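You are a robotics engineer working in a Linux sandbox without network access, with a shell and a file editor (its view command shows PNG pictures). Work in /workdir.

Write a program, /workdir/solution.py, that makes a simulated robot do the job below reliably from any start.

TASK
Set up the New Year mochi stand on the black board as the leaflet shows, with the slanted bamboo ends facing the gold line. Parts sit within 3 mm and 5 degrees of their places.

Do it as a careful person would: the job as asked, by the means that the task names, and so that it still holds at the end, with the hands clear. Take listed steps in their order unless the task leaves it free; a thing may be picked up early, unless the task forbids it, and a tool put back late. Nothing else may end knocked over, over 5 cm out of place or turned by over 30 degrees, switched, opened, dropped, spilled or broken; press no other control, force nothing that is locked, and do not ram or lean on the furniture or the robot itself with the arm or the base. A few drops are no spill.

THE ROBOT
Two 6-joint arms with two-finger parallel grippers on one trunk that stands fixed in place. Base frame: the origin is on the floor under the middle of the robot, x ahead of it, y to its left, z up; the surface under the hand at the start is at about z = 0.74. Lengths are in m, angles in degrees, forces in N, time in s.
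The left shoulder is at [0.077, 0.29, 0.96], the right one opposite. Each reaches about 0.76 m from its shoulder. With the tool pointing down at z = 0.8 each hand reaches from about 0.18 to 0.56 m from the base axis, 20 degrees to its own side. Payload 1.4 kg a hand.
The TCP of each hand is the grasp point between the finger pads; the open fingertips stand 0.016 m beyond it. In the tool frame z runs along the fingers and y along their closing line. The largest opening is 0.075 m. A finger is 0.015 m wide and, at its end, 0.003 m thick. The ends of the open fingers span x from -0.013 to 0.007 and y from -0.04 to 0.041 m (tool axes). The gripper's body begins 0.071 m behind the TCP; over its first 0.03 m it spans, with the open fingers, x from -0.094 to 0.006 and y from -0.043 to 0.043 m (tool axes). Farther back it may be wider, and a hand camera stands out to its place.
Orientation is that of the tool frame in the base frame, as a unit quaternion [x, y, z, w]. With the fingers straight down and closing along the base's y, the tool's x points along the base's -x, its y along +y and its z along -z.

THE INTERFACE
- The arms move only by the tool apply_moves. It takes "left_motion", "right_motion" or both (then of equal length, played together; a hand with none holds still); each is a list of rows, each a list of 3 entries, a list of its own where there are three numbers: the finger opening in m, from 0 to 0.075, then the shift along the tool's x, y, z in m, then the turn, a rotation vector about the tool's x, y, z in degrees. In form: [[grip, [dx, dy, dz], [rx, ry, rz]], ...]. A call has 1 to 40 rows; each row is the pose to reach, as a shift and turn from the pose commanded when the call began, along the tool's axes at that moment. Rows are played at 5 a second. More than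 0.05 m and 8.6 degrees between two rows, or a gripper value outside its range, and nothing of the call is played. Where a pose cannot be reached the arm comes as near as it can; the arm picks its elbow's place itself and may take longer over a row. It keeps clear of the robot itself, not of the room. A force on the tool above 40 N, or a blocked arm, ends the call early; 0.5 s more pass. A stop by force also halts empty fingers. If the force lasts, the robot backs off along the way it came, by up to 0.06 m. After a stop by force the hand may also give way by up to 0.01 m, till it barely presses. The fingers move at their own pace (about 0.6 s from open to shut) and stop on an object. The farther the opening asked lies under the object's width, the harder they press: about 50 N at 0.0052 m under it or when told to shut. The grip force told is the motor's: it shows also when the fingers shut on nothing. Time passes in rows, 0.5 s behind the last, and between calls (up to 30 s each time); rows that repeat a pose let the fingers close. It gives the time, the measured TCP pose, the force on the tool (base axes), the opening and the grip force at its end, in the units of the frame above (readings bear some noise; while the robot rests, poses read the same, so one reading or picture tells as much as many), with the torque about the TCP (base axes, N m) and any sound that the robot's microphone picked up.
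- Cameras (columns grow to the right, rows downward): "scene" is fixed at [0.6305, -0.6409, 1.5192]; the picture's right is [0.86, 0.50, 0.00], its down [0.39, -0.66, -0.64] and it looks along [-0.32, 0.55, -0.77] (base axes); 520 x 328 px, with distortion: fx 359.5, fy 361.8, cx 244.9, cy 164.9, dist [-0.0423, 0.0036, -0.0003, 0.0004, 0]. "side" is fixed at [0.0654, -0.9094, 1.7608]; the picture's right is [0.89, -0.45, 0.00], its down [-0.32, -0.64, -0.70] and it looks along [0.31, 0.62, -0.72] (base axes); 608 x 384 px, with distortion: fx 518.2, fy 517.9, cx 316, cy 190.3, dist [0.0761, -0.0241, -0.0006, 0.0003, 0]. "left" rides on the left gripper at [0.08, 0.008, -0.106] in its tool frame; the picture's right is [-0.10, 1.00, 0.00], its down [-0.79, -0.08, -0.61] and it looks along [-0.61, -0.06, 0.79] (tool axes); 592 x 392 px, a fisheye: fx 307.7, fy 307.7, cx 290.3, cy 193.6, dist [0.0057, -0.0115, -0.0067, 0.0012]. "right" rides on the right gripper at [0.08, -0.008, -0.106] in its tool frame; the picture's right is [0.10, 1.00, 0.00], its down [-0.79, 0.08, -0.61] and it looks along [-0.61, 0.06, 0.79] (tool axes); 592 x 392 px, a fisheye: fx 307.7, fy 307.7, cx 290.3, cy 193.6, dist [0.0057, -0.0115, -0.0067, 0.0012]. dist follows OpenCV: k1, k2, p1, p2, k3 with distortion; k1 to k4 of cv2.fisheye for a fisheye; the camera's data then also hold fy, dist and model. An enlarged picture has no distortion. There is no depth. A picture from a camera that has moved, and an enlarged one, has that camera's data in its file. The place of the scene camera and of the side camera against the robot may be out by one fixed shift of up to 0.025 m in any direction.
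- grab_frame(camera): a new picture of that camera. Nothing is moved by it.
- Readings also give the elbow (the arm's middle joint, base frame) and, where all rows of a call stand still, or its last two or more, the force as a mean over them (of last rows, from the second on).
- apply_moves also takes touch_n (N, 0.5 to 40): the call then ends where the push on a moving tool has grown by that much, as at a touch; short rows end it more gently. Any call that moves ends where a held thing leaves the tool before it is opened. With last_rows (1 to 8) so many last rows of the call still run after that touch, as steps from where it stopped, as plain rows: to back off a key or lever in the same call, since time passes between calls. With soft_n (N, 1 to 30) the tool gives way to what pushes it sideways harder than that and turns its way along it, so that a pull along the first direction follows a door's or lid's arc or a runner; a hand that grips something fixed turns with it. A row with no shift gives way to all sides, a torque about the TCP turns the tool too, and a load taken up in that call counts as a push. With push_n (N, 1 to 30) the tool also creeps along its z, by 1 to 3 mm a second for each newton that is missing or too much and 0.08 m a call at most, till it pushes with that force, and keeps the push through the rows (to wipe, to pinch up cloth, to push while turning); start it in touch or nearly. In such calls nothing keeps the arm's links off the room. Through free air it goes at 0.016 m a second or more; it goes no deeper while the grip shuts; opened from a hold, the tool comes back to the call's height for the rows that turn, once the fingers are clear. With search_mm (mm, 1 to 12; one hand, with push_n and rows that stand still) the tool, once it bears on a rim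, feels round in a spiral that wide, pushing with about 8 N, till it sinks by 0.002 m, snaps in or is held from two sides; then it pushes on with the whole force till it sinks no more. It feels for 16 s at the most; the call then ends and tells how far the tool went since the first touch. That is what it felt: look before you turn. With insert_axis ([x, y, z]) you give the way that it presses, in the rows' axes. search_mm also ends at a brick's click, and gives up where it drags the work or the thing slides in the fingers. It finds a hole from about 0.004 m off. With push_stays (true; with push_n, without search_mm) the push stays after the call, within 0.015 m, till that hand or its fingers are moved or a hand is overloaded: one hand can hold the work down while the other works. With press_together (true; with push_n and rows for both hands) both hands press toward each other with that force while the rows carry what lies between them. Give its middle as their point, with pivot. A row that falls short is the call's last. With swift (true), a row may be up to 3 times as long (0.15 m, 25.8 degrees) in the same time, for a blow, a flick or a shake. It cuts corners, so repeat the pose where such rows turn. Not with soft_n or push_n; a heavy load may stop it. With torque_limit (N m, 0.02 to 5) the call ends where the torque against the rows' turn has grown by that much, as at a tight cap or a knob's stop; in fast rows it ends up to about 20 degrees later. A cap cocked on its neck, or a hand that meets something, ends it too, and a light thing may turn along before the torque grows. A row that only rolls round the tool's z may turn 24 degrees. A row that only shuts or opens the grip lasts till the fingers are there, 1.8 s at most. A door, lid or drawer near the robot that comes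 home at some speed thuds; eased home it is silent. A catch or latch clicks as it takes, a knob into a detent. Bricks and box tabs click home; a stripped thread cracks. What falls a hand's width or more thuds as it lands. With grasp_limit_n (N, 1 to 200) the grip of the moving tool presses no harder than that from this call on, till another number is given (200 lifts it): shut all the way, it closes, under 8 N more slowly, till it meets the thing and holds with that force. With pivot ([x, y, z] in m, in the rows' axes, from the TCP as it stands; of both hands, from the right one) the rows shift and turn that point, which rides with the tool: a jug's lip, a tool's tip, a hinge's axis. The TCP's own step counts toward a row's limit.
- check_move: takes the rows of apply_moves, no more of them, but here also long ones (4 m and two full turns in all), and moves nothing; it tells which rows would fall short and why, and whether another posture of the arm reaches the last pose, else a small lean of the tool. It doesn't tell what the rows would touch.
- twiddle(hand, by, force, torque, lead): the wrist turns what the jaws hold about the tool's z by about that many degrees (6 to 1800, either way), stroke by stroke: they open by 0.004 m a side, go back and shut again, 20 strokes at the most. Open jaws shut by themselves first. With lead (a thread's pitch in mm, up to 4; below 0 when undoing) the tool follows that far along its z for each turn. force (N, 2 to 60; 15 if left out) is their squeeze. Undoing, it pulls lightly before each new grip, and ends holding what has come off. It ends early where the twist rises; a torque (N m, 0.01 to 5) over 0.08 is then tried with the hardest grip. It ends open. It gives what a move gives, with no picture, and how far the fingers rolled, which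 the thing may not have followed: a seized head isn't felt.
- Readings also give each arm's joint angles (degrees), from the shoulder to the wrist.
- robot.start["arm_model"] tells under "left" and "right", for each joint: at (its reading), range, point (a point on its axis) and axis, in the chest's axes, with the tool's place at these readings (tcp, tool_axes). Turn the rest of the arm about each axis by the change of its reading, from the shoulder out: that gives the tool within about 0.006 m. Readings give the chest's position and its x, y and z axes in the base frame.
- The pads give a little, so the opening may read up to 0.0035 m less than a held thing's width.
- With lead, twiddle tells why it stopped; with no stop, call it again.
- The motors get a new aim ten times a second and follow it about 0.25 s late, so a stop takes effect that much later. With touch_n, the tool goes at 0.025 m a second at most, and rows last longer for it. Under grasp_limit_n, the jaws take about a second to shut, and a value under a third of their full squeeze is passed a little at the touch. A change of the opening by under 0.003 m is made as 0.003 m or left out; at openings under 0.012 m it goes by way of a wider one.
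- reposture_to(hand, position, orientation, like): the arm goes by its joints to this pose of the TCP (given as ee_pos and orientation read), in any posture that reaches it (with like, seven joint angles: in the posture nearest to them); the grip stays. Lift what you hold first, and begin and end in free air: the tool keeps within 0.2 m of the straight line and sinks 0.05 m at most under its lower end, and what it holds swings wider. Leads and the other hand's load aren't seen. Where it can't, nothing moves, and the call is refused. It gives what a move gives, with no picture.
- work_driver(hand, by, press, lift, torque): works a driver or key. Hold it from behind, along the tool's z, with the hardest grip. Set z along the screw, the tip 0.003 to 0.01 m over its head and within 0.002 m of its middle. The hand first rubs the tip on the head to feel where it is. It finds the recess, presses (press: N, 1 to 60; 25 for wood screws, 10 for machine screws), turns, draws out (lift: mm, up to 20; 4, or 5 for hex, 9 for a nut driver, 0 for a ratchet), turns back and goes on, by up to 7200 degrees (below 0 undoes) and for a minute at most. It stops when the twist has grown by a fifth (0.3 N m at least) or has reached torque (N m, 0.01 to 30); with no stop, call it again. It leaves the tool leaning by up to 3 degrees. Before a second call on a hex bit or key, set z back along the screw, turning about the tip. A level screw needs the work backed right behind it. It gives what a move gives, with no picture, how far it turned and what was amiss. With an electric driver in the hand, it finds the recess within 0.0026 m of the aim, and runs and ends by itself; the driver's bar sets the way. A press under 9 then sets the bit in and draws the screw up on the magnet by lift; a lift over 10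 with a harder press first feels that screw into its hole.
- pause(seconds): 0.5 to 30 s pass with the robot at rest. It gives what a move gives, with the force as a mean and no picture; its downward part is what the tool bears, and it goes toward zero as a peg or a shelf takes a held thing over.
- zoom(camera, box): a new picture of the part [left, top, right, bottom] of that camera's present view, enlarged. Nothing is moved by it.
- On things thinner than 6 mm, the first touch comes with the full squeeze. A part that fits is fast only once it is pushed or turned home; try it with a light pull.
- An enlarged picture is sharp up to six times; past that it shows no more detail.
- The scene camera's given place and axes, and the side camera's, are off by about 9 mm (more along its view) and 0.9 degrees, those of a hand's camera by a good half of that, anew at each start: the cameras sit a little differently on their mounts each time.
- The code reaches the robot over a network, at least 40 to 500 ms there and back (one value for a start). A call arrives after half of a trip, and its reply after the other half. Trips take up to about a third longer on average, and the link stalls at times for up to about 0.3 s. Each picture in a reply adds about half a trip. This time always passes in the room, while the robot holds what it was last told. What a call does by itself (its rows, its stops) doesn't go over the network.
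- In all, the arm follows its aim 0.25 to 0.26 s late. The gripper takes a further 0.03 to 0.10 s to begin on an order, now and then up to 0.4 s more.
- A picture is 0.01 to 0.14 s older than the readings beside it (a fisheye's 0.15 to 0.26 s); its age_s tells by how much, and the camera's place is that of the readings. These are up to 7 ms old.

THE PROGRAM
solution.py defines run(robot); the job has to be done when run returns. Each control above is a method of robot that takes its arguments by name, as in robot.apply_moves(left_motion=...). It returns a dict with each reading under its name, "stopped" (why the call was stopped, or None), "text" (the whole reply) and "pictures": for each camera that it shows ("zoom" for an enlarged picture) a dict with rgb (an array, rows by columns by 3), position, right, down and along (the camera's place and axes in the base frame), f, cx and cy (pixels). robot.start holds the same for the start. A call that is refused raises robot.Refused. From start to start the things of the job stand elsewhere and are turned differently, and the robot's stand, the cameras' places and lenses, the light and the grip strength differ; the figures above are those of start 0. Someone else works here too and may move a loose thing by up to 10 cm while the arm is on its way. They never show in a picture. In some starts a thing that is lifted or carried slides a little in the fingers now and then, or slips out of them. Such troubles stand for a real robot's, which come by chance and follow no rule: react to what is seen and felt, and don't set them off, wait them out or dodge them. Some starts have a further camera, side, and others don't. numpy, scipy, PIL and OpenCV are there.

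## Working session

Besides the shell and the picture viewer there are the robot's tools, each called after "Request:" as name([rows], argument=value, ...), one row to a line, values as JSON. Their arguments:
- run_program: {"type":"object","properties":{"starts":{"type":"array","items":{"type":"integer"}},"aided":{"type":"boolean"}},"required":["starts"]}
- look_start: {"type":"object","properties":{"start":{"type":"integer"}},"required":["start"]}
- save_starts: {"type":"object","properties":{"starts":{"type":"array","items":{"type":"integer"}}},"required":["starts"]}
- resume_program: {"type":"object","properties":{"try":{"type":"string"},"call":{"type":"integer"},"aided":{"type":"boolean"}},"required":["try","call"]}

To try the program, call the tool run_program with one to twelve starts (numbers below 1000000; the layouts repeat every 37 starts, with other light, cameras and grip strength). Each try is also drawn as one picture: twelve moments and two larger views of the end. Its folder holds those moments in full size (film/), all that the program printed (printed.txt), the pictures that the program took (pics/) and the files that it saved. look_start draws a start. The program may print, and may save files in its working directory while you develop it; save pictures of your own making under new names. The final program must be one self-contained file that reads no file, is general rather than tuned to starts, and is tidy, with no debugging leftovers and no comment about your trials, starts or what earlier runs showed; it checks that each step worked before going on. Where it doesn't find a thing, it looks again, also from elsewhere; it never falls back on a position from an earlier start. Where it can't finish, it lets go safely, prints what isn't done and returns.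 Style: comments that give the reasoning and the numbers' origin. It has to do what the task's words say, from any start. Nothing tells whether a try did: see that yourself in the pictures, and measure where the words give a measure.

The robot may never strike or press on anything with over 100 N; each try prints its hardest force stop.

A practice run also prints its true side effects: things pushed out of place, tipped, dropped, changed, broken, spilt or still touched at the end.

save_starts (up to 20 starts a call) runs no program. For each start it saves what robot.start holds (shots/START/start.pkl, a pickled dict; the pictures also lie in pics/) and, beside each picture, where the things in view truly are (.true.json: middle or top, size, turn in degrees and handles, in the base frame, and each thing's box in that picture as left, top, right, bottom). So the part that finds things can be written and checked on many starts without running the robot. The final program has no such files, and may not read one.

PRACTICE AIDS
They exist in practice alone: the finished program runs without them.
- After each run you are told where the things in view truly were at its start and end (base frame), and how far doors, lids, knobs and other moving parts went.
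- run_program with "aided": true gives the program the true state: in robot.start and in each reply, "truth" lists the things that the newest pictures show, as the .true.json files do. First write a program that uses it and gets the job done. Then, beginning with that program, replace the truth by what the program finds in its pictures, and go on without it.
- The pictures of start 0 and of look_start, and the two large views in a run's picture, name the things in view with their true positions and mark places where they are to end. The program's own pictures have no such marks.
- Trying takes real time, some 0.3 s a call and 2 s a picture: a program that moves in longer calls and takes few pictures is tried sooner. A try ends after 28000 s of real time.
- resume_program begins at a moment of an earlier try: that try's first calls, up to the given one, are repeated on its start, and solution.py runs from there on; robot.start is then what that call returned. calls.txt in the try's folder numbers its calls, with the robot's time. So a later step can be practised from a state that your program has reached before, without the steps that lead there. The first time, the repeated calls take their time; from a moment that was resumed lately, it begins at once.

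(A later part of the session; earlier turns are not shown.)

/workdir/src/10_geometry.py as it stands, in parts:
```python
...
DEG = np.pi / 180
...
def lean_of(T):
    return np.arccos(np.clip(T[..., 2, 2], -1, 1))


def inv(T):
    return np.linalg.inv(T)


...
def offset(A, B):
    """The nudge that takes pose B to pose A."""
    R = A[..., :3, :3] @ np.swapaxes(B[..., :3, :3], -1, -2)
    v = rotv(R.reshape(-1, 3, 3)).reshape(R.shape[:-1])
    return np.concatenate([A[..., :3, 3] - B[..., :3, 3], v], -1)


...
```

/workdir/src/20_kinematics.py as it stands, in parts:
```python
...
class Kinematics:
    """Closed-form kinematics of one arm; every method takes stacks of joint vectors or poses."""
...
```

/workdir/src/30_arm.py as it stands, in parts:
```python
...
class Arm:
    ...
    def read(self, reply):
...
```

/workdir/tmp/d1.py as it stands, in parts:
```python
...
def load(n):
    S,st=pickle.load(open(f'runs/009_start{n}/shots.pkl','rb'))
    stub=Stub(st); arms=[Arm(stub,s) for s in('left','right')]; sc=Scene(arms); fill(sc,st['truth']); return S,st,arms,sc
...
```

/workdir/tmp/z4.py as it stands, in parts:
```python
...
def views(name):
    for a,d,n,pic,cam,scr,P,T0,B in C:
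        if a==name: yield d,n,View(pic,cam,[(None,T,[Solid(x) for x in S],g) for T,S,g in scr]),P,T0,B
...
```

```bash
cd /workdir; cat > tmp/h7.py <<'E'
# lifts of the fan: residual at the end
import sys,pickle,glob,numpy as np,os
exec(''.join(open(f).read() for f in sorted(glob.glob('src/*.py'))))
f=lambda v:'%5.1f %5.1f %5.1f | %4.1f %4.1f %4.1f'%(*(v[:3]*1e3),*(v[3:]/DEG))
for d in sorted(sum([glob.glob('runs/%s_*'%r) for r in sys.argv[1:]],[])):
    V,start=pickle.load(open(d+'/views.pkl','rb')); M=pickle.load(open(d+'/moves.pkl','rb'))
    K={s:Kinematics(start,s) for s in('left','right')}; prev={'left':None,'right':None}; k=0
    for i,m in enumerate(M):
        if m['by']=='line' and m['load']=='fan' and prev[m['side']] is None:
            F=K[m['side']].forward; e=offset(F(m['at1']),F(m['path'][-1]))
            v=[v for v in V if v['n']<=m['n']][-1]; T=v['poses'][8]; inslot=np.linalg.norm((inv(v['poses'][0])@T)[:2,3]-(.066,0))<.01
            if np.linalg.norm(e[:3])>0.005 or inslot: print(d[5:],m['n'],m['side'][0],'slot' if inslot else 'HOLDER','%.0f'%(lean_of(-F(m['at1']))/DEG),'lean %4.1f %4.1f'%(-T[2,0]/DEG,T[2,1]/DEG),f(e),m['stopped'] or '')
        prev[m['side']]=m['load']
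E
python3 tmp/h7.py 035 033 032
```

```text
032_start37 117 r slot 40 lean  0.1 -0.2  -0.0  -0.0   1.0 |  0.0 -0.4  0.0 
032_start37 202 r slot 39 lean  0.5 -0.1   0.2   0.6  -0.7 | -0.3  0.2  0.1 
032_start37 291 r slot 40 lean  1.7 -0.2   0.5   0.6  -0.0 | -0.0 -0.3  0.1 
032_start38 118 r slot 70 lean  2.2 -0.3   0.1   0.4   2.2 | -0.3 -0.6  0.1 
032_start38 217 r slot 64 lean  2.3 -0.0  -1.2   0.6  -4.7 | -0.9 -0.0 -0.2 
032_start38 281 l slot 50 lean  0.5  0.3   0.3  -0.4  -0.4 | -0.0 -0.1 -0.0 
032_start44 100 r slot 39 lean -1.5  0.4   0.2   0.0   1.4 | -0.1 -0.1 -0.1 
032_start44 181 r slot 45 lean  2.4  0.2   1.4   1.2   2.6 |  0.0 -0.3 -0.1 
032_start44 271 r slot 45 lean  1.9  0.2   1.2   0.7  -0.2 | -0.1  0.2 -0.0 
032_start47 134 r slot 46 lean -0.5  0.1   1.1   0.1   0.9 | -0.0 -0.2 -0.0 
032_start47 209 r slot 45 lean -1.9  0.2   0.5   0.4   0.2 | -0.2 -0.1 -0.1 
032_start47 303 r slot 45 lean -0.5  0.1   1.3   0.7   2.0 | -0.2 -0.4  0.1 
032_start48 116 l slot 65 lean -0.0  0.1  -0.7  -0.1   1.4 |  0.3 -0.0  0.1 
032_start48 328 r slot 65 lean -0.9 -0.3   0.7   0.5   4.0 | -0.3 -0.9 -0.0 
032_start49 30 l HOLDER 76 lean -1.4 -0.3  -0.6   2.7  -4.2 |  0.4  0.8  0.0 
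032_start49 136 l slot 51 lean -1.3 -0.2   0.3   0.1   0.5 | -0.1 -0.1  0.2 
032_start49 203 l slot 54 lean -0.1 -2.9   1.1  -0.9   0.9 | -0.0 -0.1  0.1 
032_start49 288 l slot 50 lean  0.1  0.2  -0.3  -0.4  -0.7 |  0.1  0.0  0.3 
033_start11 244 l slot 64 lean  0.3  0.1   1.3  -1.7   3.2 |  1.1 -1.4  0.2 
033_start13 457 r slot 50 lean -0.1 -3.1  -0.1  -0.2   0.5 |  0.0 -0.0  0.1 
033_start14 234 r slot 40 lean  0.4 -0.0   0.1  -0.1   0.2 | -0.1  0.1 -0.1 
033_start17 208 l slot 66 lean  0.1 -2.8   0.9   0.6   1.7 | -0.1 -0.6 -0.2 
033_start6 208 r slot 70 lean -0.0 -2.9   1.1  -0.1   0.2 |  0.1 -0.2 -0.1 
033_start6 374 r slot 67 lean  0.0 -0.1  -0.1  -0.8  -0.5 | -0.1  0.5 -0.0 
033_start6 456 r slot 69 lean -0.0  2.5  -1.1  -0.1  -0.7 |  0.1  0.1  0.0 
033_start7 281 r slot 40 lean -1.5  0.3   0.0  -0.1  -0.4 |  0.0 -0.2 -0.0 
035_start38 97 l slot 67 lean  3.1  0.4   1.5  -0.1   0.7 | -0.0 -0.4 -0.0 
035_start38 151 r slot 80 lean  2.9 -0.2   0.9  -1.7   0.7 | -0.2  0.1 -0.0 
035_start38 204 l slot 71 lean -2.2  0.5   2.4  -0.6   2.7 | -0.2 -1.0 -0.0 
035_start38 256 r slot 75 lean  1.1 -0.1  -2.1   0.4  -2.1 | -0.3  0.3  0.1 
035_start38 304 l slot 60 lean -2.2 -0.1   0.6  -1.1  -1.8 |  0.0  0.1  0.0 
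035_start38 364 l slot 71 lean  3.3  0.2   3.6  -0.9   7.7 | -0.2 -1.5  0.1 
035_start43 77 r slot 69 lean  3.3 -0.2  -2.9  -7.1 -39.4 | -3.6  2.6 -1.4 
035_start43 130 l slot 56 lean -2.9  0.2   0.8   2.3   0.1 |  0.1 -0.2  0.2 
035_start43 233 r slot 73 lean  0.4  0.5  -0.1  -1.5   0.9 |  0.4  0.5  0.2 
035_start48 95 l slot 66 lean  0.1  0.1  -0.2   0.3  -0.4 |  0.1  0.6 -0.0 
035_start48 149 l slot 64 lean  2.4  0.2   0.1  -1.2  -2.5 |  0.7 -0.1  0.1 
035_start50 84 l slot 50 lean  3.2 -0.3   0.1  -0.5  -1.3 | -0.1 -0.6 -0.0 
035_start50 136 r slot 61 lean  0.1 -0.1   1.4  -0.9   2.3 |  0.2 -0.3  0.1 
035_start50 189 r slot 55 lean  0.2 -0.0   0.3  -0.7  -0.1 | -0.2 -0.2  0.1 
035_start50 247 l slot 56 lean  3.4  0.2   0.9   0.5   0.4 |  0.0  0.1  0.1 
035_start50 295 l slot 50 lean  3.4  0.0 -15.2  13.9 -39.9 |  3.7  5.2 -0.4 
035_start52 78 r slot 56 lean  3.3 -0.0  -0.9  -0.6  -0.4 |  0.2 -0.0  0.2 
035_start52 127 r slot 60 lean -1.4  0.0  -1.1  -1.0  -1.0 |  0.0  0.0 -0.1 
035_start52 175 r slot 56 lean  3.2 -0.0  -0.2  -0.7   0.4 |  0.1 -0.1 -0.0 
035_start52 224 r slot 56 lean  3.1 -0.0  -0.9  -0.4  -0.9 | -0.1  0.2  0.1 
035_start52 275 r slot 66 lean  3.1 -0.0   0.5  -0.2   1.2 |  0.0 -0.1 -0.0 
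035_start52 322 r slot 66 lean  3.1 -0.0  -0.5  -0.6  -0.0 | -0.0 -0.1  0.0 
035_start56 79 r slot 58 lean -3.4 -0.2   0.0  -1.8  -1.7 | -0.7 -0.4 -0.5 
```

```bash
cd /workdir; cat > tmp/h8.py <<'E'
# fan releases: geometry against outcome
import sys,pickle,glob,re,numpy as np,os
exec(''.join(open(f).read() for f in sorted(glob.glob('src/*.py'))))
rows=[]
for d in sorted(sum([glob.glob('runs/%s_*'%r) for r in sys.argv[1:]],[])):
    V,start=pickle.load(open(d+'/views.pkl','rb')); L=open(d+'/log.txt').read().split('\n'); on=False; how='relax'
    txt=open(d+'/calls_text.txt').read().split('--- ')[1:]
    for i,l in enumerate(L):
        if l.startswith('PLAN'): on='fan' in l and 'handover' not in l; side=l.split()[4] if on else None
        if l.startswith(('NOTE','INSPECT')): on=False
        if 'RELEASE' in l: how=l.split()[1]
        if on and 'SEATED' in l:
            g=[x for x in L[i:] if x.startswith('  grip')][0]; n=int(re.search(r'@(\d+)',g)[1])
            v=[v for v in V if v['n']<n and v['side']==side][-1]; R=v['tool'][:3,:3]
            m=[x for x in L[i:] if 'measure fan' in x][0]; o=re.search(r'\| (\S+) (\S+) (\S+)\]',m)
            if not o: continue
            get=lambda k,key:np.array(eval(re.search(side+'_'+key+r': (\[.*\])',txt[k-1])[1]))
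            j=n-1
            while 'apply_moves' not in txt[j-1].split('\n')[0]: j-=1
            dp=(get(n,'ee_pos')-get(j,'ee_pos'))*1e3
            rows.append((g.split()[3],side[0],np.sign(R[0,1]) if abs(R[0,1])>.7 else 0,how,'%s %s'%(d[5:],l[9:].ljust(34)),'open %4.1f %4.1f %4.1f'%tuple(dp),'=> %5s %5s'%(o[1],o[2])))
for r in sorted(rows): print(*r)
E
python3 tmp/h8.py 032 033 034 035
```

```text
17.0 l -1.0 plain 034_start38 [-1.1 0.7 -0.2 | -0.3 0.5 0.4]     open -0.3  2.2 -5.9 =>   0.0  -0.9
17.0 l -1.0 plain 035_start38 [-0.4 1.0 -0.1 | -0.4 0.0 0.0]     open -1.8  0.7 -8.3 =>  -0.0   0.1
17.0 l -1.0 plain 035_start38 [-0.7 0.2 -0.2 | -1.6 1.1 0.6]     open -0.3  2.8 -8.2 =>  -0.0   2.8
17.0 l -1.0 relax 032_start38 [-0.8 -0.2 -0.0 | -0.9 0.5 0.3]    open -0.1 -0.1 -0.1 =>  -1.3   3.1
17.0 l -1.0 relax 032_start38 [-0.8 0.6 -0.2 | -0.6 0.2 0.0]     open -0.4  0.0 -0.5 =>  -0.1   2.7
17.0 l -1.0 relax 032_start49 [-0.1 -0.3 0.1 | -1.0 0.4 0.3]     open -0.2 -0.1  0.0 =>   0.0  -0.2
17.0 l -1.0 relax 032_start49 [-0.6 0.0 0.1 | -0.9 0.6 0.6]      open  0.0  0.1  0.1 =>  -3.2   2.9
17.0 l -1.0 relax 032_start49 [-0.7 0.4 -0.1 | -1.1 0.4 0.3]     open  0.1  0.7 -0.2 =>  -2.2  -0.1
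17.0 l -1.0 relax 033_start6 [-0.1 0.4 -0.1 | -0.2 0.2 0.3]     open -0.3 -0.1  0.1 =>  -2.8   0.0
17.0 l -1.0 relax 035_start38 [-0.6 0.0 -0.1 | -0.0 -0.1 -0.1]   open  0.1  0.0  0.1 =>  -0.1   2.8
17.0 l -1.0 relax 035_start38 [-0.7 1.0 -0.2 | 0.1 0.5 0.0]      open  0.0  0.1  0.0 =>  -0.1   3.2
17.0 l -1.0 relax 035_start38 [-0.8 0.8 -0.1 | -0.3 0.5 0.3]     open  0.0  0.0  0.0 =>  -0.1   1.2
17.0 l -1.0 relax 035_start43 [-1.0 -0.1 -0.0 | -0.2 0.2 0.0]    open  0.0 -0.2  0.1 =>   0.1  -0.0
17.0 l 1.0 plain 034_start48 [-0.1 1.0 -0.3 | 0.4 -0.1 0.4]     open  0.2  0.7 -3.4 =>   0.1   0.2
17.0 l 1.0 plain 035_start48 [-0.0 0.7 -0.3 | 0.3 -0.1 0.1]     open  0.1  1.1 -8.1 =>   0.1   2.1
17.0 l 1.0 plain 035_start50 [-0.2 1.6 -0.3 | 0.6 -0.3 0.3]     open  0.9  0.8  1.3 =>   0.0  -0.1
17.0 l 1.0 relax 032_start48 [-0.1 0.4 -0.4 | -0.2 0.1 0.2]     open  0.1  0.1 -0.3 =>   0.0   2.5
17.0 l 1.0 relax 032_start48 [0.6 0.3 -0.3 | -0.0 -0.4 -0.0]    open -0.2 -0.4  0.0 =>   0.0   0.3
17.0 l 1.0 relax 032_start49 [0.3 0.2 -0.5 | -0.6 0.1 0.3]      open  0.0 -0.1  0.2 =>   0.1   0.0
17.0 l 1.0 relax 033_start11 [-0.0 -0.1 0.1 | -0.2 -0.1 0.3]    open  0.0  0.0  0.0 =>  -0.1   2.1
17.0 l 1.0 relax 033_start11 [0.1 -0.5 0.4 | -0.7 0.3 0.8]      open  0.0 -0.1  0.0 =>  -0.1  -2.3
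17.0 l 1.0 relax 033_start13 [0.0 0.1 0.6 | -0.9 -0.1 -0.4]     open  0.0 -0.1  0.1 =>  -3.2  -0.1
17.0 l 1.0 relax 033_start15 [0.6 -0.1 0.2 | -0.1 -1.6 -0.7]    open  0.1  0.2 -0.4 =>  -0.2  -2.9
17.0 l 1.0 relax 033_start17 [0.2 0.7 0.2 | 0.2 -0.0 0.1]       open  0.1  0.2  0.1 =>  -0.1   2.6
17.0 l 1.0 relax 033_start17 [0.5 -0.8 0.2 | -1.2 0.2 -0.2]     open  0.0  0.0  0.1 =>  -3.1   0.2
17.0 l 1.0 relax 033_start19 [0.5 0.4 0.2 | -0.3 -0.3 0.5]      open  0.0 -0.1  0.0 =>  -0.5  -2.1
17.0 l 1.0 relax 035_start48 [-0.3 1.3 -0.4 | 0.1 -0.1 -0.1]    open -0.1  0.0  0.0 =>   0.0   3.4
17.0 l 1.0 relax 035_start48 [-0.4 0.8 -0.3 | -0.0 -0.1 0.0]    open  0.2  0.4 -0.2 =>   0.1   0.2
17.0 r -1.0 plain 035_start38 [-0.2 -0.2 -17.6 | -0.5 -1.6 0.2]  open  0.2  0.2  0.0 =>   0.0  -2.2
17.0 r -1.0 plain 035_start38 [-0.3 0.0 1.8 | 0.0 -1.1 -0.0]     open  0.1 -1.6 -3.6 =>  -0.0  -1.6
17.0 r -1.0 plain 035_start43 [0.7 -0.1 1.8 | -0.0 -0.7 0.2]     open  1.4 -1.0 -4.4 =>  -0.1  -1.7
17.0 r -1.0 plain 035_start50 [-0.3 1.3 1.1 | 0.0 -0.1 0.1]      open  0.2 -0.6 -0.4 =>   0.0   3.2
17.0 r -1.0 relax 032_start38 [-0.1 0.7 -0.0 | 0.1 -0.0 0.1]     open  0.0 -0.2  0.1 =>   0.1  -1.9
17.0 r -1.0 relax 032_start38 [0.1 0.9 -0.0 | 0.5 -0.4 0.1]      open -0.1  0.2  0.1 =>   0.0   0.3
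17.0 r -1.0 relax 032_start44 [-0.0 0.9 0.2 | -0.1 -0.1 0.3]     open  0.2 -0.3  0.0 =>   0.1  -0.1
17.0 r -1.0 relax 032_start44 [-0.9 1.8 0.4 | 0.3 0.2 -0.3]      open  0.1 -0.2 -0.1 =>   0.3   0.5
17.0 r -1.0 relax 032_start44 [0.1 0.9 0.4 | 0.0 -0.0 -0.2]      open  0.0  0.1  0.2 =>   0.1  -0.0
17.0 r -1.0 relax 032_start44 [0.6 1.6 0.2 | 0.2 0.1 -0.1]       open -0.1  0.3  0.1 =>   0.0   3.1
17.0 r -1.0 relax 032_start47 [-0.1 1.0 0.4 | 0.1 0.0 -0.0]      open  0.1 -0.2  0.1 =>   0.0  -0.0
17.0 r -1.0 relax 032_start47 [-0.3 1.1 0.6 | 0.4 0.4 -0.5]      open  0.1 -0.1  0.1 =>   0.1   0.1
17.0 r -1.0 relax 032_start47 [-0.4 1.1 0.6 | 0.5 0.2 -0.5]      open  0.0  0.1  0.0 =>  -0.5   0.2
17.0 r -1.0 relax 032_start48 [0.1 1.4 0.5 | 0.3 -0.1 -0.2]      open -0.1  0.0  0.2 =>   0.1  -0.0
17.0 r -1.0 relax 033_start13 [0.3 0.6 1.1 | -0.0 -0.1 -0.1]     open  0.0  0.0  0.0 =>   0.2  -0.1
17.0 r -1.0 relax 033_start14 [-0.1 0.9 0.4 | 0.0 -0.1 -0.1]     open -0.2  0.3  0.1 =>   0.3   0.2
17.0 r -1.0 relax 033_start14 [-0.8 0.5 1.1 | -0.1 -0.1 -0.2]    open  0.3 -0.4  0.1 =>   0.5  -1.9
17.0 r -1.0 relax 033_start6 [-0.5 1.1 0.5 | 0.8 0.0 0.4]       open -0.1  0.1  0.1 =>   0.2   0.0
17.0 r -1.0 relax 033_start6 [-1.0 0.0 0.3 | 0.2 0.3 0.0]       open  0.1 -0.1  0.1 =>   0.1   2.3
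17.0 r -1.0 relax 033_start6 [0.2 0.9 0.4 | -0.1 -0.2 0.2]      open -0.3  0.3  0.0 =>   2.7  -0.0
17.0 r -1.0 relax 033_start7 [-0.1 1.4 0.8 | -0.0 -0.3 0.1]     open  0.2 -0.2  0.2 =>   0.3   1.5
17.0 r -1.0 relax 033_start7 [-0.1 1.7 0.9 | 0.1 0.2 -0.7]      open  0.3 -0.4  0.3 =>   0.3   1.4
17.0 r -1.0 relax 035_start50 [-0.2 0.6 0.5 | -0.2 0.2 -0.9]     open  0.1 -0.1  0.1 =>   0.1   0.4
17.0 r 1.0 relax 032_start37 [0.3 0.6 0.3 | 0.8 0.1 -0.2]       open  0.0  0.2  0.1 =>  -0.1  -0.4
17.0 r 1.0 relax 032_start37 [0.4 0.7 0.4 | 0.5 -0.3 0.0]       open  0.0  0.0  0.1 =>   2.2  -0.3
17.0 r 1.0 relax 032_start37 [0.4 1.0 0.3 | 0.6 -0.1 -0.3]      open  0.1 -0.2  0.0 =>  -0.0  -0.2
17.0 r 1.0 relax 032_start37 [1.1 0.4 0.3 | -0.1 -0.3 0.1]      open  0.0  0.1  0.2 =>  -0.1  -0.1
24.0 l 0 relax 035_start50 [-1.2 0.5 -0.5 | 0.1 0.3 0.1]      open  0.3  0.3  0.1 =>  -0.0   3.1
24.0 r 0 plain 034_start50 [0.9 0.2 0.0 | 0.4 0.0 -0.2]       open -3.7 -1.1 -5.7 =>  -0.0  -0.1
24.0 r 0 plain 034_start52 [0.4 1.1 0.7 | -0.2 -0.3 0.1]      open -3.2  0.6 -5.1 =>  -0.1   3.1
24.0 r 0 plain 034_start56 [-0.0 -0.4 -0.2 | 0.0 -0.1 -0.5]   open -1.4 -1.0 -2.9 =>   0.0   0.1
24.0 r 0 plain 035_start52 [0.3 -0.1 0.3 | 0.2 -0.1 -0.0]     open  0.6 -1.1 -0.5 =>  -0.1   3.2
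24.0 r 0 plain 035_start52 [0.3 -0.4 -0.1 | 0.1 -0.6 0.1]     open -4.1  1.3 -5.4 =>  -0.1  -1.1
24.0 r 0 plain 035_start52 [0.4 -0.0 1.6 | -0.3 -0.0 0.0]     open -3.3 -0.1 -6.8 =>  -0.0   3.2
24.0 r 0 plain 035_start52 [0.5 0.3 0.8 | -0.1 -0.0 -0.1]     open -2.2  0.4 -4.2 =>  -0.1   3.3
24.0 r 0 plain 035_start56 [0.5 -0.2 -0.2 | -0.1 -0.3 -0.5]   open -3.9 -2.5 -7.6 =>   0.0  -3.1
24.0 r 0 relax 032_start47 [1.2 0.4 -0.3 | 0.5 -0.1 -0.2]     open  0.2 -0.3  0.0 =>   0.1   0.0
24.0 r 0 relax 034_start43 [0.7 -0.4 0.1 | 0.2 -0.1 -0.5]     open  0.0  0.2  0.1 =>  -0.1   3.1
24.0 r 0 relax 035_start43 [0.8 -0.2 0.4 | 0.1 -0.0 -0.1]     open  0.0 -0.1  0.0 =>  -0.0   3.2
24.0 r 0 relax 035_start50 [0.8 0.2 0.1 | 0.4 0.1 0.1]        open  0.2  0.0  0.2 =>  -0.4   2.9
24.0 r 0 relax 035_start52 [0.1 0.1 0.1 | 0.1 0.1 0.0]        open  0.0 -0.1  0.0 =>  -0.1   3.2
24.0 r 0 relax 035_start52 [0.1 0.5 1.7 | -0.1 -0.4 0.2]      open  0.0 -0.1  0.0 =>  -0.1   3.1
24.0 r 0 relax 035_start52 [0.3 -0.5 0.6 | 0.2 0.1 0.1]       open  0.2 -0.2  0.1 =>   0.0  -1.4
```

```bash
cd /workdir; tail -22 runs/035_start48/log.txt | cut -c1-150; awk '/PLAN fan/{c++} c>=7' runs/035_start50/log.txt | grep -v "board True" | cut -c1-150 | head -24
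```

```text
  press @183 t345 [-0.1 1.7 -1.0 | 0.4 -0.1 -0.2]
  board True q0.84 n358 seen [-0.0 0.1 0.0 | -0.0 -0.0 0.0] drift [-0.0 -0.9 0.1 | -0.1 0.0 -0.3]
  board True q0.88 n201 seen [0.2 -0.1 0.1 | 0.1 -0.0 -0.0] drift [-0.1 -0.5 -0.2 | 0.1 -0.0 0.0]
  measure fan @187 t345 q0.85 n350 [0.0 0.3 0.7 | -0.2 -0.0 0.1] est-truth -0.2 -0.1 z0.4 yaw -2.2 lean 0.2/0
  LEAN -0.1 0.1 [(0, [-0.0, 1.0])]
  RELEASE relax left 64 3
  SEATED [-0.3 1.3 -0.4 | 0.1 -0.1 -0.1]
  grip @189 t350 17.0 -> 17.0 mm 0.0 N
  board True q0.83 n104 seen [-0.1 -0.0 -0.1 | -0.0 -0.0 -0.0] drift [0.6 -1.8 1.7 | -0.3 -0.0 -0.2]
  board True q0.93 n207 seen [-0.1 -0.4 -0.1 | 0.0 -0.0 0.0] drift [-0.0 -0.1 -0.1 | 0.1 -0.0 -0.0]
  measure fan @194 t354 q0.83 n550 [-1.0 1.1 -0.3 | 0.0 3.4 0.0] est-truth 0.0 -0.2 z0.5 yaw -0.0 lean 3.4/3
  LEAN 3.4 0.0 [(3, [4.0, 1.0])]
  MISPLACED fan 1.59
PLAN fan @194 t354 right cost 1.7 70/22  > 70/23 goal [66.0, 0.0, -16.0] 
  board False q0.00 n0 seen [0.0 0.0 0.0 | 0.0 0.0 0.0] drift [0.0 0.0 0.0 | 0.0 0.0 0.0]
  measure fan @198 t368 q0.50 n272 NONE
TROUBLE @198 t368 the fan isn't where it was
  find fan 1 q0.88 n298 (0.572 0.012 -179) est-truth 0.7 1.7 z-0.4 yaw -179.3 lean 3.4/3
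TROUBLE @201 t381 no grip takes the fan toward its place
TROUBLE @201 t381 no grip takes the fan toward its place
TROUBLE @201 t381 no grip takes the fan toward its place
END @201 t381 cpu 42
PLAN fan @301 t441 left cost 0.3 60/51 held > 60/50 goal [66.0, -0.0, -16.0] 
  watch @304 t455 right face 0.20
  board False q0.32 n362 seen [0.1 1.5 0.7 | 0.1 0.0 -0.0] drift [0.0 0.0 0.0 | 0.0 0.0 0.0]
  measure fan @307 t455 q0.99 n59 [2.6 -0.7 -0.3 | -0.1 1.5 -0.3] est-truth -7.4 5.8 z1.8 yaw -2.2 lean 2.4/2
  board False q0.94 n59 seen [-1.8 0.0 0.1 | -0.1 -0.0 0.0] drift [-2.3 -7.4 0.4 | -1.3 0.2 -0.6]
  board False q0.36 n359 seen [-0.1 1.3 -0.1 | -0.3 -0.0 0.0] drift [0.0 0.0 0.0 | 0.0 0.0 0.0]
  approach @311 t461 [-0.6 -0.8 -1.9 | 0.0 0.2 -0.4]
  over [-0.8 -0.8 21.1 | 0.0 0.2 -0.4]
  press @312 t464 [4.0 -0.2 17.4 | -0.6 -1.0 0.6]
  stir @313 t469 [-0.7 -0.9 18.0 | -0.2 0.1 -0.5]
  stir @314 t474 [-1.6 -0.6 18.1 | -0.1 0.3 -0.4]
  board False q0.32 n281 seen [0.3 0.1 0.8 | -0.1 -0.1 0.1] drift [0.0 0.0 0.0 | 0.0 0.0 0.0]
  measure fan @317 t474 q0.97 n59 [1.6 0.1 0.4 | 0.3 0.6 -0.2] est-truth 8.5 -0.1 z1.9 yaw -2.0 lean 1.4/4
  board False q0.33 n336 seen [0.1 1.1 0.6 | 0.0 -0.0 0.0] drift [0.0 0.0 0.0 | 0.0 0.0 0.0]
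  measure fan @321 t477 q0.99 n61 [-1.4 0.1 -1.5 | -0.2 -1.1 0.2] est-truth 10.0 -3.4 z-4.0 yaw -2.1 lean 0.5/5
  board False q0.32 n339 seen [0.2 1.0 0.8 | -0.0 -0.0 0.0] drift [0.0 0.0 0.0 | 0.0 0.0 0.0]
  measure fan @325 t479 q0.98 n62 [-0.3 0.0 -1.5 | 0.1 0.2 0.1] est-truth 9.9 -4.5 z-6.9 yaw -1.5 lean 0.6/4
  approach @326 t482 [0.2 1.3 0.4 | 0.2 -0.1 -0.2]
  over [0.3 1.6 23.4 | 0.2 -0.1 -0.2]
  press @327 t486 [0.5 -0.1 10.7 | 0.2 -0.3 0.2]
  press @328 t488 [3.1 -3.6 8.3 | -0.9 -0.8 0.1]
  stir @329 t494 [-1.5 0.3 9.0 | -0.0 -0.1 0.0]
  stir @330 t499 [-1.0 -1.1 8.8 | 0.2 0.2 -0.5]
  board False q0.25 n235 seen [0.3 0.9 1.0 | 0.1 -0.0 0.0] drift [0.0 0.0 0.0 | 0.0 0.0 0.0]
```

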